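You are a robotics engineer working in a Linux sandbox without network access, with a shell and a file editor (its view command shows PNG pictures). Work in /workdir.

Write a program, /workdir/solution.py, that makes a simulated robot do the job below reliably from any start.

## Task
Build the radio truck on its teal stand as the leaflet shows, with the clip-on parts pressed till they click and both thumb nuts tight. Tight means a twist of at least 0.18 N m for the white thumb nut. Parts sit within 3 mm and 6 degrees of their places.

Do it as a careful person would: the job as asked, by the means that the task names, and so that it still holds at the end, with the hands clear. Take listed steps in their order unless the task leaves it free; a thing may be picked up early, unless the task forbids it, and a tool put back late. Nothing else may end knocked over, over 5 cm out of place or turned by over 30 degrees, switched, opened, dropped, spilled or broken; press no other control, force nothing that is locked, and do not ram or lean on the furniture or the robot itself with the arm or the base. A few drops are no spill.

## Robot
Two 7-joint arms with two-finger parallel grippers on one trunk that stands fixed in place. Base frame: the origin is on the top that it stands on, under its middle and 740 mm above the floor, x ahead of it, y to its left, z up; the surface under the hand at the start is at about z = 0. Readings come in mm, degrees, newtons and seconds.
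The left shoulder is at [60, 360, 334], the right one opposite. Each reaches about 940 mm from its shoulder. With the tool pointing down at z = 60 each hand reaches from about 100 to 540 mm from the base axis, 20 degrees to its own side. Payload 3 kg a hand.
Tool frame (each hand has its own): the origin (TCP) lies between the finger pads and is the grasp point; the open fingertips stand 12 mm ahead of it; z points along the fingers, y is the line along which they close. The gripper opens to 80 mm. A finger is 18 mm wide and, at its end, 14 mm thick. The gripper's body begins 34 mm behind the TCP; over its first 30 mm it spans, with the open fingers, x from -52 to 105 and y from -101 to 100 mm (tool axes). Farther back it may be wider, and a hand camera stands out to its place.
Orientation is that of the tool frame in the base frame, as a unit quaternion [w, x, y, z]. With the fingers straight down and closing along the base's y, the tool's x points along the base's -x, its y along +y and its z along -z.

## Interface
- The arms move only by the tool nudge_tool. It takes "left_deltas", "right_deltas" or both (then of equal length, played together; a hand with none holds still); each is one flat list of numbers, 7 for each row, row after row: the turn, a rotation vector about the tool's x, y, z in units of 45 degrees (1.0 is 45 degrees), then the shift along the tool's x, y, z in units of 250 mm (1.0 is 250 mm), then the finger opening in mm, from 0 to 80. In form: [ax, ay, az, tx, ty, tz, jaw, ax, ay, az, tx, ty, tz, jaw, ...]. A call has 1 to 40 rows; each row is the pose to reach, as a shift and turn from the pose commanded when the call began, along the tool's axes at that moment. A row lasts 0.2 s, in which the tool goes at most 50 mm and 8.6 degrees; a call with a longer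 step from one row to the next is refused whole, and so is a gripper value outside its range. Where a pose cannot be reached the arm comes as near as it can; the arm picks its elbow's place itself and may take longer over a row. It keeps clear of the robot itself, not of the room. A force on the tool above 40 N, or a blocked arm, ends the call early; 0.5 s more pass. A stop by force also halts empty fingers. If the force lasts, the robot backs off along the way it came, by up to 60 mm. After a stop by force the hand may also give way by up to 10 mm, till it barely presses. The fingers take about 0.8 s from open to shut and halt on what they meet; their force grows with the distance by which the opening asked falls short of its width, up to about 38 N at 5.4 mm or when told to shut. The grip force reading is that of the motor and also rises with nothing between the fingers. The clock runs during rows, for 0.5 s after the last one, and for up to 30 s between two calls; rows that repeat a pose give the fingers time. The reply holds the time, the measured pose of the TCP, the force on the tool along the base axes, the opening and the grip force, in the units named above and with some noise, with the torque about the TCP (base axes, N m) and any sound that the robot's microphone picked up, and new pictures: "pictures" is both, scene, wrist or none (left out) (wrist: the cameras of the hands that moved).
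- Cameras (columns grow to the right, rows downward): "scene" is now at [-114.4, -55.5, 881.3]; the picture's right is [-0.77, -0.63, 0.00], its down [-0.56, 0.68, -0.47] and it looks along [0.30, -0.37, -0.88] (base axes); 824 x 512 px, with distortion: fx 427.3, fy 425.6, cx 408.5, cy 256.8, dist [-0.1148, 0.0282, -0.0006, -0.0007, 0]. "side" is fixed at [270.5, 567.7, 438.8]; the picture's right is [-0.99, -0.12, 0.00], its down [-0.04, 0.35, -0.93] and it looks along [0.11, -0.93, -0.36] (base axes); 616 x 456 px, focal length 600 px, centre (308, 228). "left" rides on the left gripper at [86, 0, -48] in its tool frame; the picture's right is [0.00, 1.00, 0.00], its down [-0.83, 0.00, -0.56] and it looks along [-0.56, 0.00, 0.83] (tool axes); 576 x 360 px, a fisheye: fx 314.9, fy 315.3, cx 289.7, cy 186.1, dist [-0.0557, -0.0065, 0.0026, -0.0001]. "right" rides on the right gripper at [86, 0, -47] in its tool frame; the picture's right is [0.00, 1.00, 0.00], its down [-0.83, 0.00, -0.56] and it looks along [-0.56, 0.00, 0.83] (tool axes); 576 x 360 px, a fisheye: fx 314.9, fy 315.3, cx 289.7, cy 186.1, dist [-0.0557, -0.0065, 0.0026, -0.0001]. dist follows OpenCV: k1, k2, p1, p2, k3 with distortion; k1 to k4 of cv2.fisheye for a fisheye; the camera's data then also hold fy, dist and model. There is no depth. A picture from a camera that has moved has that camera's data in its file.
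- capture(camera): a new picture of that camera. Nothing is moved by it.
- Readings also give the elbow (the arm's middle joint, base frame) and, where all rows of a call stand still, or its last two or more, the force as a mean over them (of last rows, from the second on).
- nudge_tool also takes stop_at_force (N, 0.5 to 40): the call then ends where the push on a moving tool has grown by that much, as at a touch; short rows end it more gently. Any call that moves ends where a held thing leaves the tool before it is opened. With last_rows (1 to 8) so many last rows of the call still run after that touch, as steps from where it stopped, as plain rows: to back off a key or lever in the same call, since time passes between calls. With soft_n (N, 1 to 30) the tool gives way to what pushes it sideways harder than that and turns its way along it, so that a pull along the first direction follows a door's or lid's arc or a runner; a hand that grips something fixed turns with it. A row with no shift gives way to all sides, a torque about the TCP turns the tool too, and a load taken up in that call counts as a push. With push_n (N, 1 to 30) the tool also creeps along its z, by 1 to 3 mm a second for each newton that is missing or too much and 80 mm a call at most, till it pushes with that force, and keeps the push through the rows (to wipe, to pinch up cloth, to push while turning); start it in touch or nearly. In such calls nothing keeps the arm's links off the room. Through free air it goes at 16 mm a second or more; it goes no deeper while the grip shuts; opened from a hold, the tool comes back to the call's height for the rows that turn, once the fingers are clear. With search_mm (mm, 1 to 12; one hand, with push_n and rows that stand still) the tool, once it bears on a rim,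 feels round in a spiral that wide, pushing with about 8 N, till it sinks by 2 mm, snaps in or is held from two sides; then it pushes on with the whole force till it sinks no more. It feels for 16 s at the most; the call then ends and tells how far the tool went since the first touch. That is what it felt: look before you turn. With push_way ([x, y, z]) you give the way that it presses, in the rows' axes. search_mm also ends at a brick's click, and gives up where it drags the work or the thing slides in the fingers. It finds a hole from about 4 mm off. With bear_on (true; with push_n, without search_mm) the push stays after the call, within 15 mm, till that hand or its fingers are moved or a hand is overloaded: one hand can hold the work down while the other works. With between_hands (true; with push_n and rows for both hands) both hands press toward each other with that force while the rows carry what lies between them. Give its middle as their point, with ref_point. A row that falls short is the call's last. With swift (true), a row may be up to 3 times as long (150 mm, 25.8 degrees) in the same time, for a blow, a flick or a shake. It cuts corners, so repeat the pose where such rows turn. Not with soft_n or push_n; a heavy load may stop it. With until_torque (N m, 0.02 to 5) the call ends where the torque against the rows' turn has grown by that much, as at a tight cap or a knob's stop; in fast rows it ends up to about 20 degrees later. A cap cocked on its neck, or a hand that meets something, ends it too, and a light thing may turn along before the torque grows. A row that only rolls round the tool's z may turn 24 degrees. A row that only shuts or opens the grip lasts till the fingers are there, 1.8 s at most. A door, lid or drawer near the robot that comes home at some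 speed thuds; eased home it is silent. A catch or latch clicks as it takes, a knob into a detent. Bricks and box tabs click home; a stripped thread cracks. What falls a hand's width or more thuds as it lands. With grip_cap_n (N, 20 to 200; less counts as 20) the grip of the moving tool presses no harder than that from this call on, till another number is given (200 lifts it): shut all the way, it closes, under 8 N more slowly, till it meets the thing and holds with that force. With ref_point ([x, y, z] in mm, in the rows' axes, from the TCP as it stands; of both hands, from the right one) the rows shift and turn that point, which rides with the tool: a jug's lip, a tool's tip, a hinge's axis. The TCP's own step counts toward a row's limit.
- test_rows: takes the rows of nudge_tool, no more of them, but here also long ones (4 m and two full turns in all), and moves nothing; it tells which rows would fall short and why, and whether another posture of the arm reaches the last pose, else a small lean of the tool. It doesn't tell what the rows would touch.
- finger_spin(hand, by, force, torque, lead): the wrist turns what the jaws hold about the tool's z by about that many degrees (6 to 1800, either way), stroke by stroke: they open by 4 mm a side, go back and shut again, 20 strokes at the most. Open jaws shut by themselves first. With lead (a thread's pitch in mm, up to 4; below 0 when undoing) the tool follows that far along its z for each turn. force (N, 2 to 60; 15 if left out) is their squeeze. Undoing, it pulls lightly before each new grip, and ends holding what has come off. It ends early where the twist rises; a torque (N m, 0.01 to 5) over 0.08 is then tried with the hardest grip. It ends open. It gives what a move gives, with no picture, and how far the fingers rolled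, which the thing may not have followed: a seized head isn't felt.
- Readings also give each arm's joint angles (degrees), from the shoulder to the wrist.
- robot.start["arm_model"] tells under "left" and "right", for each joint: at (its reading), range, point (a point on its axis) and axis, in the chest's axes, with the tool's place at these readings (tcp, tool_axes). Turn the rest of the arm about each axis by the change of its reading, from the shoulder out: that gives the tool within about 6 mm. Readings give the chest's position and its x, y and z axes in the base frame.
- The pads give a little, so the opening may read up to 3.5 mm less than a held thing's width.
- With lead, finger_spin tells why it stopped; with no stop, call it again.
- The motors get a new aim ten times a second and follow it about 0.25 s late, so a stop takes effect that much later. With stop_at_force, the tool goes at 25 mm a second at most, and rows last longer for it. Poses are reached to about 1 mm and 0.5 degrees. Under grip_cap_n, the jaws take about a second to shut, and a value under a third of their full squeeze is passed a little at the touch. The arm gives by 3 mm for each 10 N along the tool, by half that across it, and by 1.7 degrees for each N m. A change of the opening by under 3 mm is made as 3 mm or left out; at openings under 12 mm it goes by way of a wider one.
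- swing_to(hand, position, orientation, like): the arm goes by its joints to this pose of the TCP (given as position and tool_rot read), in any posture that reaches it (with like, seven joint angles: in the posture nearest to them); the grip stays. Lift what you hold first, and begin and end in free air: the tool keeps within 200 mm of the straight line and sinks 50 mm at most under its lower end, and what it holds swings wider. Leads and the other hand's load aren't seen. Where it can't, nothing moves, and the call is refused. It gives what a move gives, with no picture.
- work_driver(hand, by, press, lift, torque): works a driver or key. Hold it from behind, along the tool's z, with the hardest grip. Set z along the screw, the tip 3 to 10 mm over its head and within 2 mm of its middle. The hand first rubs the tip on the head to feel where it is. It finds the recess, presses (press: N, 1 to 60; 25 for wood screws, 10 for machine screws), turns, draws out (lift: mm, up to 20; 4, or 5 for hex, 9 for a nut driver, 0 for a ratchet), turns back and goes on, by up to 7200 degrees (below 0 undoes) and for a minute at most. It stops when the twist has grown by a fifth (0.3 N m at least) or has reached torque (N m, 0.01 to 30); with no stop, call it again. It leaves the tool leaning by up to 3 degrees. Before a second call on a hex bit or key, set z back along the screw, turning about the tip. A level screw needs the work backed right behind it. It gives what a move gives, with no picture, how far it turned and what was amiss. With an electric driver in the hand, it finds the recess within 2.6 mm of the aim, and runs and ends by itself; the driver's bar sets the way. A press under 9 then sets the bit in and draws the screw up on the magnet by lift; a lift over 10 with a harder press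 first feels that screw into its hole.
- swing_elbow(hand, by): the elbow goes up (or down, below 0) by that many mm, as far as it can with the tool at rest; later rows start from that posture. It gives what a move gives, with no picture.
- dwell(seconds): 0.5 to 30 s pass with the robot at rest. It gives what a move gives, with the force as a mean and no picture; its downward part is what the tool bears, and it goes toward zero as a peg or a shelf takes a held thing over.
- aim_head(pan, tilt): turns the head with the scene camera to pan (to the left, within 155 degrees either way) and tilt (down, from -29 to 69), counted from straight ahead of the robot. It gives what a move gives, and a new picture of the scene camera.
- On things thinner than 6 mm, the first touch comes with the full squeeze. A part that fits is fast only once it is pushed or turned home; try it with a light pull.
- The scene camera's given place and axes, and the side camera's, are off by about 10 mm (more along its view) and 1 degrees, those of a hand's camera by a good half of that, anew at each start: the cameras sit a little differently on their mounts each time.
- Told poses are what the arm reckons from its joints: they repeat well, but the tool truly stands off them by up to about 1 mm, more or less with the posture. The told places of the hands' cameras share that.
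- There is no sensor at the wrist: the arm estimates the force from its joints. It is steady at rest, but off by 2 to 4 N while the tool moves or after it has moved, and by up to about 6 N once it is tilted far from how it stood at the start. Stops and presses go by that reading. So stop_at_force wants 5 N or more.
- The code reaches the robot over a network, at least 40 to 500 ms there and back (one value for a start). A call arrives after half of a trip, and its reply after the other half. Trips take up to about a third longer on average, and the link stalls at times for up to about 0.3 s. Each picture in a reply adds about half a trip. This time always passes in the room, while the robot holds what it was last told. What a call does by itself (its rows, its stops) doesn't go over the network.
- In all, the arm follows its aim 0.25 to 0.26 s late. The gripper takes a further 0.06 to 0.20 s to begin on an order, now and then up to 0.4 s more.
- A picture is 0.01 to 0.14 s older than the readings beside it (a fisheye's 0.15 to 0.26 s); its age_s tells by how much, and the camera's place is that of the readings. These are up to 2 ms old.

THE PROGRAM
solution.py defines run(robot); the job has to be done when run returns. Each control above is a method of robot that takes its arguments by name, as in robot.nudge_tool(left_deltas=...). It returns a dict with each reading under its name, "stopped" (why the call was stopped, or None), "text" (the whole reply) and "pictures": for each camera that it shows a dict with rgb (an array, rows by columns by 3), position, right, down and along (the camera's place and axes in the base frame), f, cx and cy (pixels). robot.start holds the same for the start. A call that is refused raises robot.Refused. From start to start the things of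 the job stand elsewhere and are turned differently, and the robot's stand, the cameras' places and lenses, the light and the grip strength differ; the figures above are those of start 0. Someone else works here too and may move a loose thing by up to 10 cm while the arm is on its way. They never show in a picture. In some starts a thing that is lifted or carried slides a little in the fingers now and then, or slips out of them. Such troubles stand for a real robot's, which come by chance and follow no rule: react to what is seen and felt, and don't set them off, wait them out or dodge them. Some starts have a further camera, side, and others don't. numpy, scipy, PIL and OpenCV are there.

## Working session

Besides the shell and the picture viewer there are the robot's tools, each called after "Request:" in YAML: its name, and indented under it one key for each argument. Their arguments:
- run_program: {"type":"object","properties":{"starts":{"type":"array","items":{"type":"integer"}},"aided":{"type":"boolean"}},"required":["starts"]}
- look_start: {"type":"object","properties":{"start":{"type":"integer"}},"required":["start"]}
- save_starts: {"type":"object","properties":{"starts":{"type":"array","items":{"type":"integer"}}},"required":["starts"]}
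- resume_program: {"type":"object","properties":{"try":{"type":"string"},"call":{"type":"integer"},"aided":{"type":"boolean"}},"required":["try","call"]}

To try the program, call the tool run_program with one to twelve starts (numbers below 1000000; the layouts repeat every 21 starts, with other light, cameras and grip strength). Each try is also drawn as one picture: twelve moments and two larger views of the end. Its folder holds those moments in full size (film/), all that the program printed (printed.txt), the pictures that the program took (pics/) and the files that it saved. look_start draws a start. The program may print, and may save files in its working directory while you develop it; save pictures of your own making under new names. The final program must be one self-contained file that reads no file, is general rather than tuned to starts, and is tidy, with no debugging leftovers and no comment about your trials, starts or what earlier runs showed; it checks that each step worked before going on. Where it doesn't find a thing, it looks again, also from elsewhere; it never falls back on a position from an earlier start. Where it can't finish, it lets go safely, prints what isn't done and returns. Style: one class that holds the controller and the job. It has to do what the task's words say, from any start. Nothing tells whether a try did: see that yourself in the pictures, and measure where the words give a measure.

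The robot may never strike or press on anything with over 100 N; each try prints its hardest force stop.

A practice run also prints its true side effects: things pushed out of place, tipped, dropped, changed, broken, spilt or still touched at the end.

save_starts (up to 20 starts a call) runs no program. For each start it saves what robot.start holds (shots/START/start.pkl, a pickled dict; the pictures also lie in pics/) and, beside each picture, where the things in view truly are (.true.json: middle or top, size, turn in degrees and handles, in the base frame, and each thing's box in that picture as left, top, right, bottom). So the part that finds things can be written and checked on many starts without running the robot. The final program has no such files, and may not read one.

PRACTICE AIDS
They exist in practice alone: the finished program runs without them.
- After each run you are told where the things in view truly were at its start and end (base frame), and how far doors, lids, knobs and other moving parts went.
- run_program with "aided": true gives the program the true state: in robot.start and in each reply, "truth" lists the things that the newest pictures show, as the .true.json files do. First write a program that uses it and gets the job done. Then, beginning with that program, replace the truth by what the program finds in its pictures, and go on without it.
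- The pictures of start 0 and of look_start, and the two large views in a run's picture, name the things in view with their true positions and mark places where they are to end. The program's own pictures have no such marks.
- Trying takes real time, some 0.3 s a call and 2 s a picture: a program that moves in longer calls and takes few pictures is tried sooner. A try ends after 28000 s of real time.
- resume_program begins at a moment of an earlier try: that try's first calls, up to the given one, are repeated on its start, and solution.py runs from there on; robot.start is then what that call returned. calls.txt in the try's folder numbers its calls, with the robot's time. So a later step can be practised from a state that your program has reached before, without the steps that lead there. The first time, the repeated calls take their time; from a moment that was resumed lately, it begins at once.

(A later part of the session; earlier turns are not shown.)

Request:
run_program:
  starts: [27,29,32,33,34,35]
  aided: true

```text
start 27: the program ran to its end; ended at 2656 s after 1243 calls; force stops 0; side effects: none; picture: runs/066_start27/film.png
truly, at the start (base frame, mm): truck chassis middle [202.0, -655.0, 33.0], turned 96.0 degrees; truck battery middle [153.0, 54.0, 9.0], turned -68.0 degrees; plain axle middle [433.0, 15.0, 27.0], turned 47.0 degrees; geared axle middle [15.0, -164.0, 27.0], turned 133.0 degrees; truck body middle [291.0, -527.0, 18.0], turned -92.0 degrees; spare wheel middle [282.0, -54.0, 9.0], turned -122.0 degrees; truck motor middle [369.0, -346.0, 10.0], turned 140.0 degrees; radio receiver middle [427.0, -251.0, 8.0], turned 105.0 degrees; truck bumper middle [161.0, -99.0, 7.0], turned 176.0 degrees; bull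 bar middle [395.0, -464.0, 13.0], turned 23.0 degrees; white thumb nut middle [99.0, -521.0, 7.0], turned 7.0 degrees; white thumb nut middle [178.0, -265.0, 7.0], turned -5.0 degrees; truck seat middle [402.0, -596.0, 17.0], turned -20.0 degrees; roll bar middle [397.0, -176.0, 6.0], turned -167.0 degrees; truck aerial middle [424.0, -117.0, 46.0], turned -94.0 degrees; exhaust stack middle [224.0, 51.0, 7.0], turned -130.0 degrees
truly, at the end (base frame, mm): truck chassis middle [275.0, -249.0, 67.0], turned -91.0 degrees; truck battery middle [275.0, -239.0, 51.0], turned -91.0 degrees; plain axle middle [273.0, -321.0, 53.0], turned -91.0 degrees; geared axle middle [276.0, -178.0, 53.0], turned -90.0 degrees; truck body middle [275.0, -248.0, 74.0], turned -91.0 degrees; spare wheel middle [282.0, -54.0, 9.0], turned -122.0 degrees; truck motor middle [279.0, -192.0, 52.0], turned -91.0 degrees; radio receiver middle [275.0, -286.0, 50.0], turned -91.0 degrees; truck bumper middle [277.0, -135.0, 49.0], turned -91.0 degrees; bull bar middle [273.0, -364.0, 62.0], turned -90.0 degrees; white thumb nut middle [99.0, -521.0, 7.0], turned 7.0 degrees; white thumb nut middle [355.0, -48.0, 7.0], turned -140.0 degrees; truck seat middle [402.0, -596.0, 17.0], turned -20.0 degrees; roll bar middle [206.0, -17.0, 6.0], turned 30.0 degrees; truck aerial middle [424.0, -117.0, 46.0], turned -94.0 degrees; exhaust stack middle [224.0, 51.0, 7.0], turned -130.0 degrees
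The roll bar slipped out of the fingers.
The body slipped out of the fingers.
Not fitted: battery, body, spare wheel, nut, nut, roll bar, seat, exhaust, aerial, cab, beacon, beacon
calls 1241 1774 s cpu 478 MB 597

start 29: the program ran to its end; ended at 1928 s after 845 calls; force stops 0; side effects: none; picture: runs/066_start29/film.png
truly, at the start (base frame, mm): truck chassis middle [230.0, -303.0, 33.0], turned -91.0 degrees; truck battery middle [180.0, -58.0, 9.0], turned 21.0 degrees; plain axle middle [39.0, 136.0, 27.0], turned -71.0 degrees; geared axle middle [401.0, 226.0, 27.0], turned 156.0 degrees; truck body middle [304.0, -407.0, 18.0], turned 90.0 degrees; spare wheel middle [519.0, 288.0, 9.0], turned 65.0 degrees; truck motor middle [145.0, 105.0, 10.0], turned -139.0 degrees; radio receiver middle [397.0, 111.0, 8.0], turned -123.0 degrees; truck bumper middle [304.0, -118.0, 7.0], turned 73.0 degrees; bull bar middle [372.0, -266.0, 13.0], turned -172.0 degrees; white thumb nut middle [164.0, -286.0, 7.0], turned 40.0 degrees; white thumb nut middle [73.0, -109.0, 7.0], turned -24.0 degrees; truck seat middle [435.0, -303.0, 17.0], turned 48.0 degrees; roll bar middle [285.0, 166.0, 6.0], turned 140.0 degrees; truck aerial middle [480.0, 65.0, 46.0], turned -84.0 degrees; exhaust stack middle [404.0, -26.0, 7.0], turned 56.0 degrees
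truly, at the end (base frame, mm): truck chassis middle [325.0, 0.0, 67.0], turned -90.0 degrees; truck battery middle [325.0, 10.0, 51.0], turned -90.0 degrees; plain axle middle [325.0, -72.0, 53.0], turned -90.0 degrees; geared axle middle [325.0, 72.0, 53.0], turned -90.0 degrees; truck body middle [325.0, 1.0, 74.0], turned -90.0 degrees; spare wheel middle [325.0, 89.0, 79.0], turned 5.0 degrees; truck motor middle [328.0, 57.0, 52.0], turned -90.0 degrees; radio receiver middle [325.0, -37.0, 50.0], turned 91.0 degrees; truck bumper middle [325.0, 114.0, 49.0], turned -89.0 degrees; bull bar middle [326.0, -115.0, 62.0], turned -90.0 degrees; white thumb nut middle [325.0, 90.0, 95.0], turned 40.0 degrees; white thumb nut middle [325.0, -90.0, 95.0], turned 80.0 degrees; truck seat middle [325.0, 11.0, 91.0], turned -90.0 degrees; roll bar middle [325.0, 48.0, 100.0], turned 91.0 degrees; truck aerial middle [341.0, -53.0, 134.0], turned 79.0 degrees; exhaust stack middle [309.0, -53.0, 109.0], turned -52.0 degrees
The truck is built.
calls 844 1302 s cpu 159 MB 555

start 32: the program ran to its end; ended at 2281 s after 1048 calls; force stops 0; side effects: none; picture: runs/066_start32/film.png
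truly, at the start (base frame, mm): truck chassis middle [224.0, -277.0, 33.0], turned -93.0 degrees; truck battery middle [404.0, 222.0, 9.0], turned 9.0 degrees; plain axle middle [250.0, 128.0, 27.0], turned -9.0 degrees; geared axle middle [241.0, 248.0, 27.0], turned -73.0 degrees; truck body middle [316.0, -307.0, 18.0], turned -86.0 degrees; spare wheel middle [485.0, 300.0, 9.0], turned 122.0 degrees; truck motor middle [365.0, 122.0, 10.0], turned -172.0 degrees; radio receiver middle [399.0, 56.0, 8.0], turned -30.0 degrees; truck bumper middle [453.0, -15.0, 7.0], turned 108.0 degrees; bull bar middle [582.0, -306.0, 13.0], turned -31.0 degrees; white thumb nut middle [121.0, -62.0, 7.0], turned 167.0 degrees; white thumb nut middle [132.0, -3.0, 7.0], turned -129.0 degrees; truck seat middle [353.0, -477.0, 17.0], turned 121.0 degrees; roll bar middle [221.0, -20.0, 6.0], turned 172.0 degrees; truck aerial middle [493.0, 156.0, 46.0], turned -96.0 degrees; exhaust stack middle [324.0, 272.0, 7.0], turned -89.0 degrees
truly, at the end (base frame, mm): truck chassis middle [325.0, 0.0, 67.0], turned -90.0 degrees; truck battery middle [325.0, 9.0, 51.0], turned -90.0 degrees; plain axle middle [325.0, -72.0, 53.0], turned -90.0 degrees; geared axle middle [325.0, 72.0, 53.0], turned -89.0 degrees; truck body middle [325.0, 1.0, 74.0], turned -90.0 degrees; spare wheel middle [325.0, 89.0, 79.0], turned -90.0 degrees; truck motor middle [328.0, 57.0, 52.0], turned -90.0 degrees; radio receiver middle [325.0, -37.0, 50.0], turned -90.0 degrees; truck bumper middle [325.0, 114.0, 49.0], turned -90.0 degrees; bull bar middle [325.0, -115.0, 62.0], turned -89.0 degrees; white thumb nut middle [325.0, -90.0, 95.0], turned -165.0 degrees; white thumb nut middle [325.0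, 90.0, 95.0], turned -173.0 degrees; truck seat middle [325.0, 11.0, 91.0], turned -90.0 degrees; roll bar middle [325.0, 48.0, 100.0], turned 91.0 degrees; truck aerial middle [340.0, -53.0, 134.0], turned -140.0 degrees; exhaust stack middle [308.0, -53.0, 109.0], turned -60.0 degrees
The truck is built.
calls 1047 1622 s cpu 202 MB 569

start 33: the program ran to its end; ended at 2402 s after 1040 calls; force stops 1, the hardest at 40 N; side effects: none; picture: runs/066_start33/film.png
truly, at the start (base frame, mm): truck chassis middle [240.0, -313.0, 33.0], turned 82.0 degrees; truck battery middle [497.0, 334.0, 9.0], turned 21.0 degrees; plain axle middle [152.0, 119.0, 27.0], turned -77.0 degrees; geared axle middle [375.0, 235.0, 27.0], turned 4.0 degrees; truck body middle [335.0, -289.0, 18.0], turned -90.0 degrees; spare wheel middle [413.0, 118.0, 9.0], turned 69.0 degrees; truck motor middle [422.0, 17.0, 10.0], turned 97.0 degrees; radio receiver middle [489.0, -186.0, 8.0], turned -170.0 degrees; truck bumper middle [276.0, 153.0, 7.0], turned 166.0 degrees; bull bar middle [82.0, -176.0, 13.0], turned -137.0 degrees; white thumb nut middle [134.0, 18.0, 7.0], turned -29.0 degrees; white thumb nut middle [174.0, -104.0, 7.0], turned 88.0 degrees; truck seat middle [226.0, -125.0, 17.0], turned 104.0 degrees; roll bar middle [437.0, -57.0, 6.0], turned 62.0 degrees; truck aerial middle [470.0, 227.0, 46.0], turned -68.0 degrees; exhaust stack middle [239.0, -28.0, 7.0], turned -141.0 degrees
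truly, at the end (base frame, mm): truck chassis middle [325.0, 1.0, 67.0], turned -90.0 degrees; truck battery middle [325.0, 10.0, 51.0], turned -90.0 degrees; plain axle middle [324.0, -71.0, 53.0], turned -90.0 degrees; geared axle middle [326.0, 73.0, 53.0], turned -91.0 degrees; truck body middle [325.0, 2.0, 74.0], turned -90.0 degrees; spare wheel middle [326.0, 90.0, 79.0], turned -41.0 degrees; truck motor middle [328.0, 58.0, 52.0], turned -90.0 degrees; radio receiver middle [325.0, -36.0, 50.0], turned -90.0 degrees; truck bumper middle [325.0, 115.0, 49.0], turned -90.0 degrees; bull bar middle [325.0, -114.0, 62.0], turned -91.0 degrees; white thumb nut middle [325.0, 91.0, 95.0], turned -59.0 degrees; white thumb nut middle [325.0, -89.0, 95.0], turned 147.0 degrees; truck seat middle [326.0, 20.0, 79.0], turned 90.0 degrees; roll bar middle [325.0, 49.0, 100.0], turned 90.0 degrees; truck aerial middle [470.0, 227.0, 46.0], turned -68.0 degrees; exhaust stack middle [176.0, -19.0, 7.0], turned 90.0 degrees
The seat slipped out of the fingers.
Not fitted: seat, exhaust, aerial, cab, beacon, beacon
calls 1040 1666 s cpu 201 MB 559

start 34: the program ran to its end; ended at 2066 s after 932 calls; force stops 0; side effects: none; picture: runs/066_start34/film.png
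truly, at the start (base frame, mm): truck chassis middle [231.0, -329.0, 33.0], turned -91.0 degrees; truck battery middle [422.0, -165.0, 9.0], turned 52.0 degrees; plain axle middle [438.0, 19.0, 27.0], turned -91.0 degrees; geared axle middle [111.0, 129.0, 27.0], turned -174.0 degrees; truck body middle [334.0, -428.0, 18.0], turned -97.0 degrees; spare wheel middle [236.0, -23.0, 9.0], turned -18.0 degrees; truck motor middle [412.0, 107.0, 10.0], turned -92.0 degrees; radio receiver middle [64.0, -210.0, 8.0], turned -11.0 degrees; truck bumper middle [473.0, -283.0, 7.0], turned 168.0 degrees; bull bar middle [614.0, -448.0, 13.0], turned 132.0 degrees; white thumb nut middle [481.0, -117.0, 7.0], turned 28.0 degrees; white thumb nut middle [335.0, 66.0, 7.0], turned -137.0 degrees; truck seat middle [133.0, -242.0, 17.0], turned -156.0 degrees; roll bar middle [348.0, 168.0, 6.0], turned -6.0 degrees; truck aerial middle [454.0, 156.0, 46.0], turned -88.0 degrees; exhaust stack middle [276.0, 108.0, 7.0], turned 142.0 degrees
truly, at the end (base frame, mm): truck chassis middle [325.0, -100.0, 67.0], turned -91.0 degrees; truck battery middle [325.0, -90.0, 51.0], turned 89.0 degrees; plain axle middle [324.0, -172.0, 53.0], turned 89.0 degrees; geared axle middle [326.0, -29.0, 53.0], turned -90.0 degrees; truck body middle [325.0, -99.0, 74.0], turned -91.0 degrees; spare wheel middle [326.0, -11.0, 79.0], turned 15.0 degrees; truck motor middle [329.0, -43.0, 52.0], turned -91.0 degrees; radio receiver middle [325.0, -137.0, 50.0], turned -91.0 degrees; truck bumper middle [326.0, 14.0, 49.0], turned -91.0 degrees; bull bar middle [324.0, -215.0, 62.0], turned -91.0 degrees; white thumb nut middle [324.0, -190.0, 95.0], turned -111.0 degrees; white thumb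 nut middle [326.0, -10.0, 95.0], turned 175.0 degrees; truck seat middle [325.0, -89.0, 91.0], turned -91.0 degrees; roll bar middle [326.0, -53.0, 100.0], turned 90.0 degrees; truck aerial middle [340.0, -154.0, 134.0], turned -116.0 degrees; exhaust stack middle [308.0, -153.0, 109.0], turned -71.0 degrees
The truck is built.
calls 932 1472 s cpu 221 MB 572

start 35: the program ran to its end; ended at 3372 s after 1607 calls; force stops 0; side effects: none; picture: runs/066_start35/film.png
truly, at the start (base frame, mm): truck chassis middle [207.0, -367.0, 33.0], turned -89.0 degrees; truck battery middle [230.0, 4.0, 9.0], turned -120.0 degrees; plain axle middle [152.0, 147.0, 27.0], turned -75.0 degrees; geared axle middle [227.0, 248.0, 27.0], turned -103.0 degrees; truck body middle [351.0, -433.0, 18.0], turned 92.0 degrees; spare wheel middle [454.0, -148.0, 9.0], turned -150.0 degrees; truck motor middle [165.0, -3.0, 10.0], turned -135.0 degrees; radio receiver middle [473.0, 67.0, 8.0], turned 91.0 degrees; truck bumper middle [385.0, 130.0, 7.0], turned -21.0 degrees; bull bar middle [119.0, -156.0, 13.0], turned -68.0 degrees; white thumb nut middle [137.0, 64.0, 7.0], turned -40.0 degrees; white thumb nut middle [468.0, -24.0, 7.0], turned -145.0 degrees; truck seat middle [445.0, -262.0, 17.0], turned 69.0 degrees; roll bar middle [464.0, 195.0, 6.0], turned -109.0 degrees; truck aerial middle [496.0, 127.0, 46.0], turned -104.0 degrees; exhaust stack middle [310.0, 60.0, 7.0], turned 175.0 degrees
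truly, at the end (base frame, mm): truck chassis middle [325.0, -50.0, 67.0], turned -91.0 degrees; truck battery middle [326.0, -39.0, 51.0], turned -91.0 degrees; plain axle middle [325.0, -122.0, 53.0], turned -91.0 degrees; geared axle middle [326.0, 22.0, 53.0], turned -91.0 degrees; truck body middle [326.0, -49.0, 74.0], turned -91.0 degrees; spare wheel middle [327.0, 40.0, 79.0], turned -167.0 degrees; truck motor middle [329.0, 8.0, 52.0], turned -91.0 degrees; radio receiver middle [324.0, -87.0, 50.0], turned 89.0 degrees; truck bumper middle [327.0, 65.0, 49.0], turned -90.0 degrees; bull bar middle [323.0, -164.0, 62.0], turned -91.0 degrees; white thumb nut middle [326.0, 40.0, 95.0], turned 124.0 degrees; white thumb nut middle [324.0, -140.0, 95.0], turned -12.0 degrees; truck seat middle [326.0, -39.0, 91.0], turned -91.0 degrees; roll bar middle [326.0, -2.0, 100.0], turned 89.0 degrees; truck aerial middle [347.0, -152.0, 91.0], turned -161.0 degrees; exhaust stack middle [309.0, -103.0, 109.0], turned -54.0 degrees
Not fitted: aerial, cab, beacon, beacon
calls 1607 2002 s cpu 249 MB 614
```

```bash
cd /workdir; sort -n /tmp/mem.txt | tail -1; cat dev/lg.sh; grep -n "^[0-9]* -- \|SLIP\|shift\|found\|seek" runs/066_start27/log.txt | cut -c1-110 | tail -75
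```

```text
3200
#!/bin/bash
# lg.sh RUN_startS from to : log lines without routine ones
awk -v a=${2:-0} -v b=${3:-99999} '$1>=a && $1<=b' /workdir/runs/$1*/log.txt | grep -v "^[0-9]* \(carrier\|tipped\|spin\|sink\|shut\|pushed\|steady\|--\) " | grep -v " grip .* $" | grep -v "heard: snap\|stopped nudge row .*touch\|stopped finge" | awk '!($2=="place" && $(NF-7)+0>0.5)' | awk '!($2=="inspect" && $(NF-7)+0<2.5 && $(NF-6)+0>0.5)' | cut -c1-${W:-150}
4:87 shift bull bar right 0.84 2.72 [353.68 -474.12]
8:104 shift roll bar right 1.40 3.58 [179.97 -32.99]
12:118   SLIP  []
15:150 found roll bar 1.27 [215.5 -61.0 6.6] [1.0 -0.0 -0.1]
17:150 seek roll bar 13 [nut]
18:150 shift roll bar left 1.17 3.58 [179.97 -32.99]
23:166 shift receiver left 1.60 0.84 [415.00 -258.54]
27:182 shift beacon left 2.56 0.49 [265.00 11.46]
32:201 shift beacon left 0.90 0.68 [280.00 71.46]
36:217 shift nut left 3.17 0.13 [355.00 -48.54]
40:234 -- chassis 1 410s
41:234 shift chassis right 6.12 3.55 [175.00 -573.54]
45:242 shift chassis right 8.14 3.55 [175.00 -573.54]
49:249 shift chassis right 4.86 3.55 [175.00 -573.54]
55:271 shift chassis right 7.31 1.46 [130.00 -168.54]
58:308 found chassis 0.80 [170.2 -570.1 31.5] [0.0 -0.0 1.0]
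59:308 found nut 1.32 [97.9 -521.4 6.7] [0.0 0.0 1.0]
61:308 seek chassis 13 []
62:308 shift chassis right 7.31 1.46 [130.00 -168.54]
64:349 found chassis 0.84 [170.1 -569.8 32.3] [0.0 0.0 1.0]
66:349 seek chassis 15 []
67:349 shift chassis right 7.31 1.46 [130.00 -168.54]
74:381 -- chassis 2 673s
86:413 -- motor 1 701s
99:445 -- battery 1 732s
100:445 shift battery right 1.91 0.82 [325.00 11.46]
115:491 -- receiver 1 774s
127:515 -- geared axle 1 796s
140:545 -- plain axle 1 828s
153:573 -- bumper 1 855s
171:640 -- bumper 2 967s
177:658 -- bull bar 1 985s
189:693 -- body 1 1035s
203:729   SLIP  []
207:774 found body 1.40 [287.1 -527.2 16.2] [-0.0 0.0 1.0]
208:774 found nut 1.49 [98.1 -521.6 6.6] [0.0 0.0 1.0]
209:774 seek body 18 []
210:774 -- body 2 1120s
211:774 shift body right 1.11 0.39 [431.10 26.46]
245:848 -- body 3 1215s
257:874 -- battery 2 1246s
258:874 shift body left 0.63 0.39 [431.10 26.46]
266:902 -- body 4 1283s
296:951 -- body 5 1341s
311:1012 seek battery 12 [battery]
313:1076 seek battery 28 [battery]
314:1143 seek battery 28 [battery]
315:1143 -- battery 5 1529s
318:1155 -- battery 6 1540s
321:1164 -- battery 7 1570s
326:1194 found exhaust 1.01 [224.5 49.7 7.6] [1.0 -0.0 0.0]
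327:1194 seek exhaust 11 []
328:1194 -- battery 8 1623s
331:1203 -- battery 9 1655s
334:1212 -- battery 10 1685s
337:1221 -- battery 11 1716s
340:1230 -- battery 12 1744s
```

```bash
cd /workdir; cat src/75_seat.py
```

```text
    # ------------------------------------------------------------ pressing

    def plan_touch(self, arm, place, frames, neighbour=PARK, shunned=None):
        """How the arm best brings its shut fingers down to one of the tool frames, given in the place's frame; or None.

        If a point is shunned, the hand leaves room round it for the other one."""
        frames = place @ frames
        relief = make_relief(self.things(), self.fixtures, frames[:, :2, 3])
        costs = room_costs(relief, shift(z=3) @ frames, 0, TOUCHING)[0]
        if shunned is not None:
            points = PALM @ frames[:, :3, :3].transpose(0, 2, 1) + frames[:, None, :3, 3]
            wrists = frames[:, :3, 3] - 207 * frames[:, :3, 2]
            costs += (np.maximum(0, 90 - norm(points[..., :2] - shunned[:2], axis=2).min(1))
                      + np.maximum(0, 175 - norm(wrists[:, :2] - shunned[:2], axis=1)) / 3) / 30
        plan = self.approach(arm, frames, costs, neighbour=neighbour)
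        if plan:
            plan.arm, plan.frame, plan.opening = arm, inv(place) @ plan.goal, 0
        return plan

    def far_post(self, part):
        return -90 * np.sign(part.seat[0, 3]), 0, 65.2

    def plan_steadying(self, part, arm, posture):
        """How the other hand holds the far end of the chassis down while the arm stands in this posture."""
        return self.plan_touch(self.other(arm), part.carrier.frame, touch_frames(self.far_post(part), 3), posture)

    def reach_down(self, plan, goal):
        """Brings the hovering hand's fingertips just over the spot that they are to press."""
        self.set_jaw(plan.arm, plan.opening)
        return (self.glide(plan.arm, shift(z=12) @ goal) and self.glide(plan.arm, shift(z=2) @ goal, rest=2, stop_at_force=12)
                or self.shun(plan.arm, plan))

    def steady(self, part, arm):
        """Rests the other hand on the far post if pressing the part would tip the chassis.

        Gives the (arm, frame) pairs that are to push along with the arm, or None if the other hand can't get there."""
        if part.kind not in OUTBOARD:
            return []
        plan = self.plan_steadying(part, arm, self.joints(arm))
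        self.note("steady", plan and plan.cost)
        if plan and self.hover_beside(plan.arm, plan) and self.reach_down(plan, plan.goal):
            return [(plan.arm, plan.goal)]
        return None

    def push(self, hands, level):
        """Pushes each (arm, frame) down and eases off. Tells whether the first sank to the level; if so, it pushes till a click."""
        clicks = self.clicks()
        for first, last, rows in ((2, 17, 7), (19, 23, 3), (25, 29, 3)):
            forces = np.r_[np.linspace(first, last, rows), last, last]
            reply = self.play([(arm, [shift(*give(goal, force)) @ goal for force in forces]) for arm, goal in hands], stop_at_force=32)
            self.note("pushed", *[x for arm, goal in hands for x in (self.tool(arm)[:3, 3] - goal[:3, 3], self.force(arm)[2])])
            sunk, borne = self.tool(hands[0][0])[2, 3] < level, max(self.state[arm.name + "_contact_force"][2] for arm, _ in hands)
            if reply["stopped"] or self.clicks() > clicks or borne > 27 or not sunk:
                break
        self.play([(arm, list(between(arm.aim, shift(z=0.5) @ goal, (0.3, 0.6, 1, 1)))) for arm, goal in hands])
        return sunk

    def peck(self, arm, goal, helpers):
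        """Lifts the held part off the studs and winds it lightly down toward the goal. Gives how far above that it bears."""
        shares = np.r_[np.arange(1, 15) / 14, 1, 1]
        heights = np.r_[7, 7, 7, 7, 4.7 - 4.5 * shares]
        circles = np.r_[np.zeros(4), 0.8 * (1 - shares ** 2) * np.exp(16j * shares)]
        frames = [shift(step.real, step.imag, height) @ goal for step, height in zip(circles, heights)]
        frames[:2] = [shift(z=goal[2, 3] + 7 - arm.aim[2, 3]) @ arm.aim] * 2
        along = [(helper, [shift(z=0.35 * (min(height, 5) - 3)) @ rest for height in heights]) for helper, rest in helpers]
        self.play([(arm, frames)] + along, stop_at_force=22)
        return self.tool(arm)[2, 3] - goal[2, 3]

    def clip(self, part, arm, goal, again):
        """Feels for the studs with the held part till it sinks onto them, and presses it on.

        The first time, the expected height of the studs is trusted; again, only what is felt.
        Tells whether it was pressed, and whether it sank."""
        clicks, helpers, top = self.clicks(), self.steady(part, arm), -np.inf if again else STUD
        if helpers is not None or part.kind not in OVERHANGING:
            heights = []
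            for place in peck_places():
                height = self.peck(arm, shift(*place) @ goal, helpers or [])
                top = max(top, height)
                heights.append(height)
                if height < top - 1.4 or self.clicks() > clicks:
                    break
            self.note("pecks", heights, "at", place @ goal[:3, :3], (self.tool(arm)[:3, 3] - goal[:3, 3]) * [1, 1, 0] @ goal[:3, :3])
        rest = shift(*self.tool(arm)[:3, 3] - goal[:3, 3]) @ goal
        sunk = helpers is not None and self.push([(arm, rest)] + helpers, goal[2, 3] + 1.6)
        self.park(self.other(arm))
        part.home = self.clicks() > clicks
        return helpers is not None, sunk

    def plan_thumbing(self, part):
        plans = []
        for arm in self.arms:
            post = apply(part.carrier.frame, self.far_post(part)) if part.kind in OUTBOARD else None
            plan = self.plan_touch(arm, part.frame, touch_frames(*PRESSES[part.kind]), shunned=post)
            if plan and post is not None:
                helper = self.plan_steadying(part, arm, plan.posture)
                plan.cost += helper.cost if helper else np.inf
            plans += [plan] if plan and np.isfinite(plan.cost) else []
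        return min(plans, key=lambda plan: plan.cost, default=None)

    def thumb(self, part):
        """Presses a part that rests on its seat home with the fingertips; if it does not click, it is to be taken off again."""
        plan, clicks = self.plan_thumbing(part), self.clicks()
        if plan and self.hover(plan.arm, plan):
            self.note("thumb", part.kind, plan.arm.name, plan.cost, untwist(plan.frame @ inv(DOWN)))
            goal = self.locate(part, [self.look(plan.arm)]) @ plan.frame
            helpers = self.steady(part, plan.arm) if self.reach_down(plan, goal) else None
            if helpers is not None:
                self.push([(plan.arm, goal)] + helpers, goal[2, 3] + 2.5)
            self.park(self.other(plan.arm))
            self.retreat(plan.arm)
        part.home = self.clicks() > clicks
        if not part.home:
            part.state = "loose"

    # ------------------------------------------------------------ seating parts

    def preview(self, part, plan):
        """Pictures of the seat taken with the empty hand from where it will bring the part, which would hide it."""
        arm, views = plan.arm, []
        if part.kind in HIDING and self.hover(arm, plan.place):
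            arm.jaw = plan.width + 2 * plan.slack
            for height in (60, 30, 15):
                self.glide(arm, shift(z=height + ENTRIES.get(part.kind, 4)) @ plan.place.goal)
                views.append(self.look(arm))
        return views

    def align(self, arm, heights, views):
        """Brings the held part down over its seat in stages, looking at both. Gives the seat as it was seen, or None."""
        part = arm.load
        for stage, height in enumerate(heights):
            views += [self.check_grip(arm)] if stage else []
            seat = self.locate(part, views)
            if not self.glide(arm, shift(z=height) @ seat @ part.grip, rest=2, **{"stop_at_force": 10} if height < 20 else {}):
                return None
        return seat

    def sink(self, arm, goal, force=6):
        """Lets the held part gently down to the goal. Gives how far from that it came to rest."""
        self.glide(arm, goal, pace=3, rest=2, stop_at_force=force)
        self.note("sink", self.tool(arm)[:3, 3] - goal[:3, 3], self.force(arm))
        return self.tool(arm)[:3, 3] - goal[:3, 3]

    def lower(self, arm, seat, height):
        """Lets the held part down to this height over its seat, circling if it catches at the entry. Tells whether it got there."""
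        part, entry = arm.load, ENTRIES[arm.load.kind]
        held, first = seat @ part.grip, max(height, entry - 5)
        for radius in (1.5, 2.8, 0):
            x, y, caught = self.sink(arm, shift(z=first) @ held)
            free = caught < (2.6 if first < 3 else 1.5)
            if free and not (first > 3 and self.tipped(part, seat, self.look(arm))):
                goal = shift(0.7 * x, 0.7 * y, height) @ held
                return first == height or any(self.sink(arm, goal, force)[2] < most for force, most in ((6, 1.5), (9, 3.5)))
            if radius:
                level = (entry if free else first + caught) - 1.3
                self.play([(arm, [shift(z=level) @ step @ held for step in spiral(radius)])], stop_at_force=15)
        return False

    def tighten(self, arm, part, seat):
        """Spins the nut, which is between the fingers on its thread, down till it is tight."""
        arm.load, part.frame, part.state, turns = None, self.seat_frame(part), "fitted", 0
        rise = arm.aim[2, 3] - (seat @ part.grip)[2, 3]
        for torque in (0.25, 0.25, 0.25, 0.25, 0.2):
            reply = self.call("finger_spin", hand=arm.name, by=720, force=20, torque=torque, lead=PITCH)
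            arm.aim, arm.jaw = self.tool(arm), self.state[arm.name + "_gripper_width"]
            turns += reply.get("fingers rolled", 0) / 360
            self.note("spin", turns, untwist(inv(seat) @ arm.aim)[:3])
            if reply["stopped"]:
                part.home = "twist" in reply["stopped"]
                break
            centre = apply(seat, part.grip[:3, 3]) + [0, 0, max(0, rise - turns * PITCH)]
            self.glide(arm, shift(*centre - arm.aim[:3, 3]) @ arm.aim, rest=2)
        self.set_jaw(arm, part.width + 14)
        self.retreat(arm)

    def retighten(self, part):
        """Takes hold of a nut that is on its post but not yet tight, and spins it on."""
        plan = self.plan_fitting(part)
        if plan and self.hover(plan.arm, plan.place):
            seat, part.grip = self.locate(part, [self.look(plan.arm)]), inv(part.frame) @ plan.place.goal
            self.set_jaw(plan.arm, plan.width + 14)
            if self.glide(plan.arm, shift(z=1.5) @ seat @ part.grip, rest=2, stop_at_force=10):
                self.tighten(plan.arm, part, seat)
                self.inspect(part, [self.look(plan.arm)])

    def deliver(self, part, plan, views):
        """Carries the held part to its place, seats it, presses or screws it home if it can, and lets go."""
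        arm, entry, view = plan.arm, ENTRIES.get(part.kind, 4), self.carry(plan)
        if not view:
            return None
        views.append(view)
        part.grip = part.shape.symmetries[plan.place.index] @ part.grip
        for again in (False, True, True):
            seat = self.align(arm, (entry + 25, entry + 7, entry + 3)[2 * again:], views)
            if seat is None:
                break
            if part.kind in CLIPPED:
                pressed, sunk = self.clip(part, arm, seat @ part.grip, again)
                seated = part.home or (part.kind not in OVERHANGING and (again or sunk or not pressed))
                if not (pressed or seated):
                    break
            else:
                seated = self.lower(arm, seat, THREAD if part.kind == "nut" else 2 if part.kind in AXLES else 0)
            if seated:
                if part.kind == "nut":
                    self.tighten(arm, part, seat)
                else:
                    self.let_go(arm, plan.slack, "fitted", self.seat_frame(part))
                return (part.home and part.kind in CLIPPED) or self.inspect(part, [self.look(arm)])
            self.glide(arm, shift(z=entry + 7) @ seat @ part.grip, pace=6)
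            views.append(self.check_grip(arm, knocked=True))
        self.shun(arm, plan.place)
        return self.put_back(plan)
```

```bash
cd /workdir; awk '$1>=693 && $1<=1170' runs/066_start27/log.txt | cut -c1-170 | grep -v "carrier\|shut" | head -130
```

```text
693 -- body 1 1035s
693 == body right 2.54 [12 0 17 0 16 0] 8.00 4.00 [16 15]
698   short right [274.3 -261.4 154.2] [0.2 0.1 -16.4] 0.23 [93 -32 -69 160 148 -28 -37] [(row 1: the arm would meet the robot's body; short by 16.0 mm and 0.0 degrees)]
703 inspect battery 7.79 0.87 [-3.2 2.9 1.2 11.9 11.8 -0.1]
716 inspect battery 0.46 0.84 [0.0 0.1 -0.3 -0.1 0.3 -0.2]
716 inspect geared axle 0.56 0.82 [-0.2 -0.1 -0.5 0.0 -0.3 0.3]
716 inspect plain axle 0.70 0.58 [-0.1 -0.5 -0.3 0.2 -0.1 0.4]
721 place body 0.91 [0.6 -0.1 -0.0 0.0 0.4 0.1] 6
723 place body 0.74 [-0.1 -0.1 -0.0 -0.1 -0.0 0.0] 7
729   SLIP  []
774 review aerial 0.46
774 review beacon 0.45
774 review beacon 0.41
774 found body 1.40 [287.1 -527.2 16.2] [-0.0 0.0 1.0]
774 found nut 1.49 [98.1 -521.6 6.6] [0.0 0.0 1.0]
774 seek body 18 []
774 -- body 2 1120s
774 shift body right 1.11 0.39 [431.10 26.46]
776   refused swing_to right
779 place body 0.86 [-0.0 -0.0 -0.1 -0.0 -0.0 -0.0] 6
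781 place body 0.75 [-0.0 -0.2 -0.2 -0.5 -0.1 -0.1] 7
787   refused swing_to right
797 == body left 0.39 [10 0 14 0 0 0] 8.00 4.00 [0 0]
807 inspect battery 1.70 0.89 [-0.7 0.3 1.3 -0.6 0.5 0.2]
807 inspect geared axle 1.77 0.81 [0.6 0.2 -1.5 -0.6 0.1 -0.0]
807 inspect plain axle 1.29 0.71 [1.0 -0.7 -0.6 0.3 -0.1 0.1]
811 place body 1.08 [-0.5 0.1 -0.4 -0.0 0.2 -0.6] 1
813 place body 0.87 [0.1 -0.1 -0.5 -0.0 -0.2 0.0] 2
827 sink [0.0 -0.5 0.3] [-0.9 -0.6 1.8]
828 tipped [5 6 15 18 23 28 24 21 8 6 7 11 11 8 6 8]
829   stopped nudge row 8 (left hand): touch [-1.1 -0.1 1.7]
829 sink [0.0 -0.3 17.2] [-1.1 -0.1 1.7]
830   stopped nudge row 3 (left hand): touch [-1.2 -1.3 2.8]
830 sink [0.0 -0.5 17.0] [-1.2 -1.3 2.8]
832 SLID [0.0 -0.4 3.8]
834 sink [-0.2 0.5 0.1] [-0.6 -0.2 -1.6]
835 tipped [1 2 3 5 3 4 5 9 16 17 5 4 8 9 6 5]
836 sink [-0.3 0.0 -0.4] [0.1 -1.9 1.5]
840 inspect body 4.62 0.81 [-1.1 3.2 0.4 5.2 0.6 -1.0]
848 inspect body 4.72 0.91 [-0.7 1.7 -0.4 -0.2 -0.1 -1.5]
848 -- body 3 1215s
848 == body left 0.45 [-11 0 14 0 -8 0] 8.00 4.00 [8 7]
855 inspect battery 0.00 0.08 [0.0 0.0 0.0 -0.0 0.0 0.0]
865 inspect battery 9.58 0.83 [9.3 -8.5 0.2 0.3 0.1 179.2]
865 inspect geared axle 6.87 0.61 [1.0 3.4 -1.1 0.1 -0.0 179.1]
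874 inspect geared axle 2.10 0.80 [0.5 1.8 -0.3 0.5 -0.2 -0.4]
874 inspect plain axle 3.15 0.76 [1.1 -1.5 -0.0 0.0 0.0 -1.9]
874 -- battery 2 1246s
874 shift body left 0.63 0.39 [431.10 26.46]
877 place body 0.90 [0.1 0.1 0.0 0.0 0.2 -0.1] 5
879 place body 0.85 [-0.0 0.1 0.1 0.1 0.1 -0.0] 6
892 == battery left 1.11 [1 0 20 0 8 0] 8.00 4.00 [7 7]
894 place battery 0.33 [4.0 -0.2 -0.1 -2.7 0.3 -0.0] 5
902 inspect battery 1.10 0.85 [-0.6 -0.0 0.8 0.2 -0.6 0.0]
902 -- body 4 1283s
902 == body left 0.39 [10 0 14 0 0 0] 8.00 4.00 [0 0]
909 inspect battery 1.31 0.84 [0.8 0.7 -0.9 -0.2 0.9 0.2]
909 inspect geared axle 1.66 0.83 [0.8 0.4 -1.3 -0.4 0.2 0.2]
909 inspect plain axle 1.58 0.71 [0.8 -0.9 -0.6 0.1 0.0 -0.4]
913 place body 1.05 [0.3 -0.3 -0.3 -0.1 0.1 -0.1] 1
915 place body 0.89 [0.2 0.0 -0.6 0.0 -0.2 0.0] 2
929 sink [0.1 -0.2 -0.0] [-0.8 -0.9 0.3]
930 tipped [5 6 7 10 17 25 29 26 16 3 5 9 9 6 6 7]
931   stopped nudge row 5 (left hand): touch [-1.2 -0.7 1.4]
931 sink [0.2 -0.4 25.0] [-1.2 -0.7 1.4]
932   stopped nudge row 3 (left hand): touch [-0.8 -1.2 1.3]
932 sink [0.2 -0.7 25.0] [-0.8 -1.2 1.3]
936 sink [-0.4 0.3 -0.0] [0.0 -1.8 0.6]
937 tipped [5 8 11 17 24 31 30 31 6 6 10 8 6 7 9 12]
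938   stopped nudge row 5 (left hand): touch [0.4 -1.2 0.5]
938 sink [0.4 -0.3 24.8] [0.4 -1.2 0.5]
939 sink [-0.4 -0.3 1.0] [0.3 -5.6 1.4]
943 inspect body 5.23 0.93 [-0.2 2.0 -0.2 1.1 -0.3 -1.7]
951 inspect body 4.99 0.97 [-0.3 1.6 -0.7 0.2 0.0 -1.7]
951 -- body 5 1341s
951 == body left 0.44 [-11 0 14 0 -8 0] 8.00 4.00 [7 7]
958 inspect battery 0.00 0.08 [0.0 -0.0 0.0 -0.0 -0.0 0.0]
968 inspect battery 0.00 0.08 [0.0 0.0 0.0 -0.0 -0.0 -0.0]
968 inspect geared axle 7.37 0.58 [1.4 3.2 -1.2 0.5 -0.6 179.4]
977 inspect geared axle 2.63 0.70 [0.8 2.3 -0.2 0.0 -13.7 -0.8]
977 inspect plain axle 3.17 0.75 [1.6 -1.4 -0.1 0.1 -0.2 -1.6]
986 inspect battery 13.76 0.33 [-10.1 -5.7 1.3 24.1 24.1 -11.9]
1012 review exhaust 0.45
1012 seek battery 12 [battery]
1076 review exhaust 0.40
1076 seek battery 28 [battery]
1143 seek battery 28 [battery]
1143 -- battery 5 1529s
1155 inspect battery 13.14 0.75 [11.9 -12.1 1.5 -24.1 -24.0 -12.2]
1155 -- battery 6 1540s
1155 no plan battery [261.6 -252.2 43.6] [0.4 -0.3 0.8]
1164 review nut 0.29
1164 -- battery 7 1570s
1164 no plan battery [261.6 -252.2 43.6] [0.4 -0.3 0.8]
```

```bash
cd /workdir; grep "carrier" runs/066_start27/log.txt | awk '$1>=380 && $1<=945' | cut -c1-80 | awk 'NR%2==0 || $1>790' | head -60; grep mount runs/066_start27/log.txt; cd dev; S=300 C=4 ../py multi.py 066_start27:824,826,828,832,835,840,930,937:body:110 | tail -2 | cut -c1-200
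```

```text
404 carrier [1.1 0.9 -0.2 -0.1 -0.1 -0.4] [0.51 1149]
413 carrier [0.9 0.9 0.0 0.0 -0.0 -0.1] [0.30 122]
426 carrier [0.7 1.0 0.2 0.0 -0.1 -0.3] [0.25 450]
480 carrier [0.6 0.7 0.1 0.0 0.0 0.3] [0.17 253]
484 carrier [0.6 0.3 -0.3 -0.0 -0.1 0.2] [0.12 600]
503 carrier [0.6 1.4 -0.0 -0.0 0.1 -0.5] [0.23 238]
507 carrier [1.1 1.3 0.0 -0.0 0.1 -0.5] [0.25 529]
531 carrier [1.1 1.3 -0.4 0.0 -0.1 -0.3] [0.29 469]
545 carrier [1.4 1.2 0.0 0.0 -0.1 -0.3] [0.34 318]
559 carrier [0.2 1.6 -0.5 -0.0 -0.1 -0.3] [0.31 375]
573 carrier [0.5 1.6 -0.3 -0.0 -0.1 -0.2] [0.26 313]
588 carrier [0.5 0.1 -0.1 -0.0 0.0 -0.5] [0.29 271]
619 carrier [0.3 0.2 -0.2 -0.0 0.0 -0.5] [0.27 487]
642 carrier [-0.2 0.0 -0.1 0.0 -0.1 -0.5] [0.39 133]
675 carrier [0.6 -0.2 -0.9 0.1 -0.1 -0.4] [0.27 460]
703 carrier [0.8 -0.1 -0.3 0.1 -0.2 -1.0] [0.30 807]
716 carrier [0.8 -0.1 -0.3 0.1 -0.2 -1.0] [0.30 807]
807 carrier [0.3 1.6 0.5 0.1 -0.2 -1.3] [0.28 685]
807 carrier [0.3 1.6 0.5 0.1 -0.2 -1.3] [0.28 685]
807 carrier [0.3 1.6 0.5 0.1 -0.2 -1.3] [0.28 685]
821 carrier [0.3 1.6 0.5 0.1 -0.2 -1.3] [0.28 685]
823 carrier [0.3 1.6 0.5 0.1 -0.2 -1.3] [0.28 685]
825 carrier [0.3 1.6 0.5 0.1 -0.2 -1.3] [0.28 685]
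832 carrier [0.3 1.6 0.5 0.1 -0.2 -1.3] [0.28 685]
840 carrier [0.0 -0.3 0.0 0.0 -0.0 -0.1] [0.58 5]
848 carrier [0.5 -0.6 -0.3 0.0 -0.0 -0.1] [0.27 201]
855 carrier [0.0 0.0 -0.1 0.0 0.0 0.1] [0.07 28]
865 carrier [0.9 -0.2 0.1 0.0 -0.1 -0.7] [0.22 165]
865 carrier [0.0 0.0 -0.1 0.0 0.0 0.1] [0.07 28]
874 carrier [0.5 0.0 -0.3 0.0 -0.0 -0.3] [0.24 174]
874 carrier [0.0 0.0 -0.1 0.0 0.0 0.1] [0.07 28]
902 carrier [0.9 0.6 -0.2 0.0 -0.1 -1.1] [0.18 1092]
909 carrier [0.0 1.6 0.3 0.1 -0.2 -1.3] [0.28 685]
909 carrier [0.0 1.6 0.3 0.1 -0.2 -1.3] [0.28 685]
909 carrier [0.0 1.6 0.3 0.1 -0.2 -1.3] [0.28 685]
923 carrier [0.0 1.6 0.3 0.1 -0.2 -1.3] [0.28 685]
925 carrier [0.0 1.6 0.3 0.1 -0.2 -1.3] [0.28 685]
927 carrier [0.0 1.6 0.3 0.1 -0.2 -1.3] [0.28 685]
934 carrier [0.0 1.6 0.3 0.1 -0.2 -1.3] [0.28 685]
943 carrier [-0.0 -0.2 -0.0 0.0 0.0 -0.1] [0.32 5]
21 mount left [7.4 -0.8 -2.4 -0.5 -0.2 0.6] [275.1 -250.5 0.2] [0.52 2322]
67 mount right [-5.6 0.4 -1.8 -0.5 -0.0 0.0] [274.1 -249.5 0.2] [0.51 2358]
```

View /workdir/m1.png

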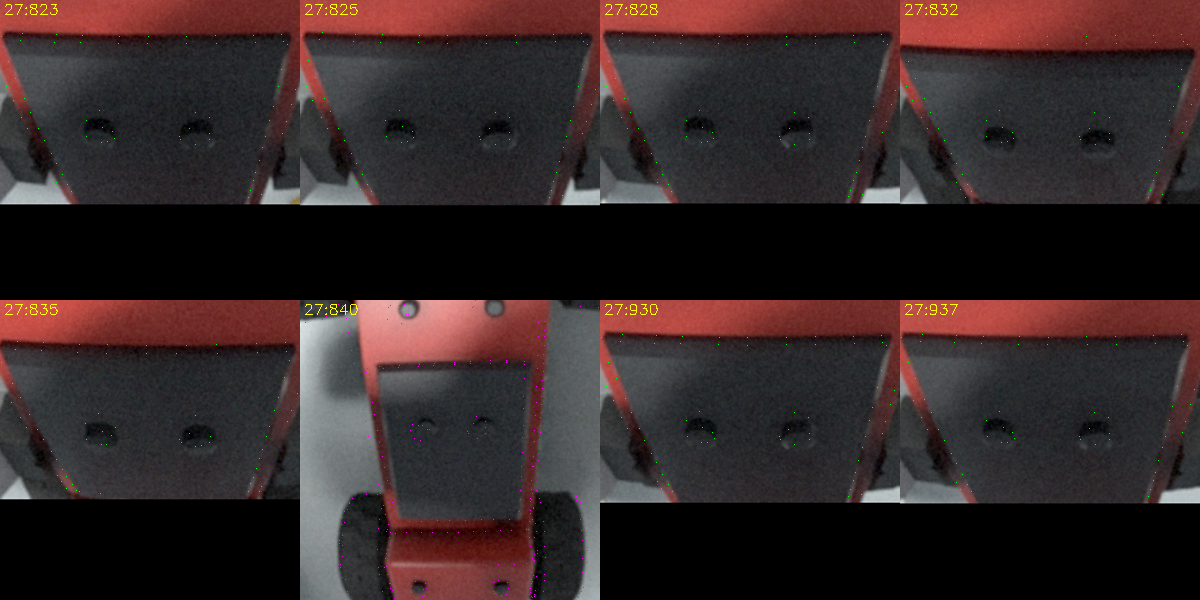

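```bash
cd /workdir; for d in runs/060* runs/064* runs/066*; do echo -n "$d: "; awk '/== /{on=($3=="body")} on&&/ sink /{printf "%s,%s,%s ",$3,$4,$5} on&&/inspect body/{printf "I%s ",$4} on&&/carrier/{c=$3" "$4" "$8} on&&/ sink /&&c{printf "{%s} ",c; c=""}' $d/log.txt; echo; done | cut -c1-330; grep -n "def spiral" -A6 src/*.py
```

```text
runs/060_start4: [0.2,1.0,-0.0] {[0.7 -0.3 -0.1]} [-0.0,0.9,3.0] [-0.2,0.2,2.0] I1.96 
runs/060_start5: [-0.4,0.3,-0.0] {[0.1 -0.3 -0.2]} [-0.0,0.0,0.5] I1.68 
runs/060_start7: [0.1,0.2,0.1] {[-0.8 0.1 -0.7]} [-0.2,0.2,0.7] I1.92 
runs/060_start9: [-0.2,0.2,0.1] {[0.1 -0.2 -0.3]} [0.1,0.4,0.2] I1.50 
runs/064_start0: [-0.7,-0.1,-0.2] {[-0.4 0.7 0.0]} [0.1,0.4,1.8] [0.2,0.3,1.4] I4.71 I3.98 
runs/064_start10: [-0.0,-0.1,0.1] {[0.3 -0.7 -0.1]} [0.1,0.3,0.2] I1.53 
runs/064_start2: [0.6,0.2,2.1] {[-0.5 -0.1 0.5]} [-0.2,0.4,0.3] [0.0,0.8,25.8] [0.0,0.6,25.5] [0.3,-0.4,-0.1] {[-0.5 -0.1 0.5]} [-0.0,0.2,25.6] [-0.0,0.1,25.3] [-0.1,-0.5,-0.0] {[-0.5 -0.1 0.5]} [0.2,0.3,25.6] [0.1,-0.1,25.5] [-0.3,0.0,-0.1] {[-0.6 -0.6 0.6]} [0.1,0.2,-0.2] I2.93 
runs/064_start3: [-0.3,-0.2,-0.4] {[0.0 -0.4 -0.1]} [-0.2,-0.2,-0.2] I2.29 
runs/066_start27: [0.0,-0.5,0.3] {[0.3 1.6 -1.3]} [0.0,-0.3,17.2] [0.0,-0.5,17.0] [-0.2,0.5,0.1] {[0.3 1.6 -1.3]} [-0.3,0.0,-0.4] I4.62 I4.72 [0.1,-0.2,-0.0] {[0.0 1.6 -1.3]} [0.2,-0.4,25.0] [0.2,-0.7,25.0] [-0.4,0.3,-0.0] {[0.0 1.6 -1.3]} [0.4,-0.3,24.8] [-0.4,-0.3,1.0] I5.23 I4.99 
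runs/066_start29: [0.2,-0.7,-0.2] {[-0.1 1.0 -0.1]} [0.4,-0.2,27.8] [-0.0,0.1,1.5] I1.91 
runs/066_start32: [-0.0,0.1,0.4] {[2.0 -0.9 -0.1]} [0.4,0.5,0.5] I1.14 
runs/066_start33: [-0.2,0.1,0.2] {[0.2 -1.1 0.9]} [0.0,0.1,0.1] I3.89 
runs/066_start34: [-0.2,0.2,-0.2] {[-0.7 0.3 -0.5]} [0.4,0.1,0.3] I2.47 
runs/066_start35: [0.2,-0.1,-0.3] {[0.2 1.2 -0.7]} [0.2,-0.0,-0.1] I3.36 
src/10_geo.py:60:def spiral(radius):
src/10_geo.py-61-    """Level shifts that wind outward to the radius and end in the middle."""
src/10_geo.py-62-    shares = np.r_[np.arange(1, 25) / 24, 0]
src/10_geo.py-63-    return [shift(*radius * share ** 0.7 * np.array([np.cos(19 * share), np.sin(19 * share)])) for share in shares]
src/10_geo.py-64-
src/10_geo.py-65-
src/10_geo.py-66-def box(x0, x1, y0, y1, z0, z1, colour):
```

```bash
cd /workdir; awk '$1>=900' runs/066_start33/log.txt | cut -c1-170 | grep -v "carrier\|shut" | head -70
```

```text
902 inspect seat 1.16 0.75 [-0.6 0.6 -0.3 -0.4 -0.5 0.8]
902 -- seat 5 1377s
903 thumb seat left 0.07 [12.5 0.0 24.8 -0.0 -9.0 -0.0]
908   stopped nudge row 6 (left hand): the force on the tool passed its limit at 40 N (the readings are  [1.8 1.6 3.8]
908 pushed [0.2 -0.7 -3.1] 3.80
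911 -- seat 6 1384s
911 == seat left 0.25 [0 0 15 0 0 0] 8.00 4.00 [0 0]
913 place seat 0.51 [1.4 -2.2 -0.8 -6.6 0.9 179.2] 1
913 replan [2.19 179.32]
913 -- seat 7 1386s
913 == seat right 1.33 [-7 0 22 13 0 180] 8.00 4.00 [12 7]
918 place seat 0.38 [3.1 0.4 -0.4 0.3 0.0 -0.2] 2
929 inspect seat 1.79 0.63 [-1.1 0.3 1.1 -1.2 1.5 0.5]
929 -- seat 8 1406s
931 thumb seat left 0.07 [12.5 0.0 24.8 -0.0 -9.0 -0.0]
936 pushed [0.8 -1.5 -3.7] 13.90
937 pushed [0.3 -1.8 -11.1] 2.20
938 pushed [0.3 -1.8 -11.3] 8.40
941 -- seat 9 1419s
941 == seat left 0.25 [0 0 15 0 0 0] 8.00 4.00 [0 0]
943 place seat 0.55 [3.7 2.9 -0.3 -0.5 3.0 0.5] 2
945 place seat 0.30 [-0.6 -1.1 1.1 -0.6 -0.2 -0.4] 3
955 inspect seat 8.30 0.67 [-5.4 6.3 -0.2 0.3 24.0 0.1]
955 -- seat 10 1435s
955 == seat left 0.91 [0 0 18 0 0 0] 8.00 4.00 [24 0]
957 place seat 0.69 [-0.1 0.4 0.1 -0.5 0.1 -0.9] 5
959 place seat 0.58 [-0.0 -0.1 0.1 -0.1 0.0 -0.2] 6
971   stopped nudge row 3 (left hand): touch [1.6 0.3 2.6]
992 pecks [6.8 6.8 6.5 6.4 6.6 6.3 6.4 6.3 6.2 6.5 6.3 6.3 6.2 6.0 6.2 6.3 6.3 6.4 6.2 6.1 6.1] at [0.0 0.0 0.0] [-0.8 0.1 0.0]
993 pushed [0.2 -2.4 -1.8] 20.30
1013 pecks [3.9 4.1 4.0 4.0 4.1 3.0 4.1 4.0 2.8 3.1 3.0 4.1 3.7 4.0 4.1 2.6] at [2.8 1.6 -0.0] [2.2 1.9 -0.0]
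1014 pushed [0.3 -1.6 -4.9] 11.90
1015 pushed [0.5 -1.7 -5.9] 15.80
1016 pushed [0.6 -1.8 -5.9] 23.80
1021 inspect seat 0.53 0.58 [-0.3 0.3 -0.1 -0.4 -0.2 0.5]
1021 -- seat 11 1650s
1022 thumb seat left 0.07 [12.5 0.0 24.8 -0.0 -9.0 -0.0]
1027 pushed [0.3 -1.3 -4.0] 13.70
1028 pushed [0.5 -1.9 -11.4] 3.90
1029 pushed [0.4 -1.9 -11.7] 10.20
1032 -- seat 12 1661s
1032 == seat left 0.25 [0 0 15 0 0 0] 8.00 4.00 [0 0]
1034 place seat 0.74 [-7.1 -0.2 -1.4 0.5 3.9 -0.2] 1
1036 place seat 0.43 [-4.2 -0.5 0.9 -11.9 1.4 179.4] 1
1036 replan [12.31 179.62]
```

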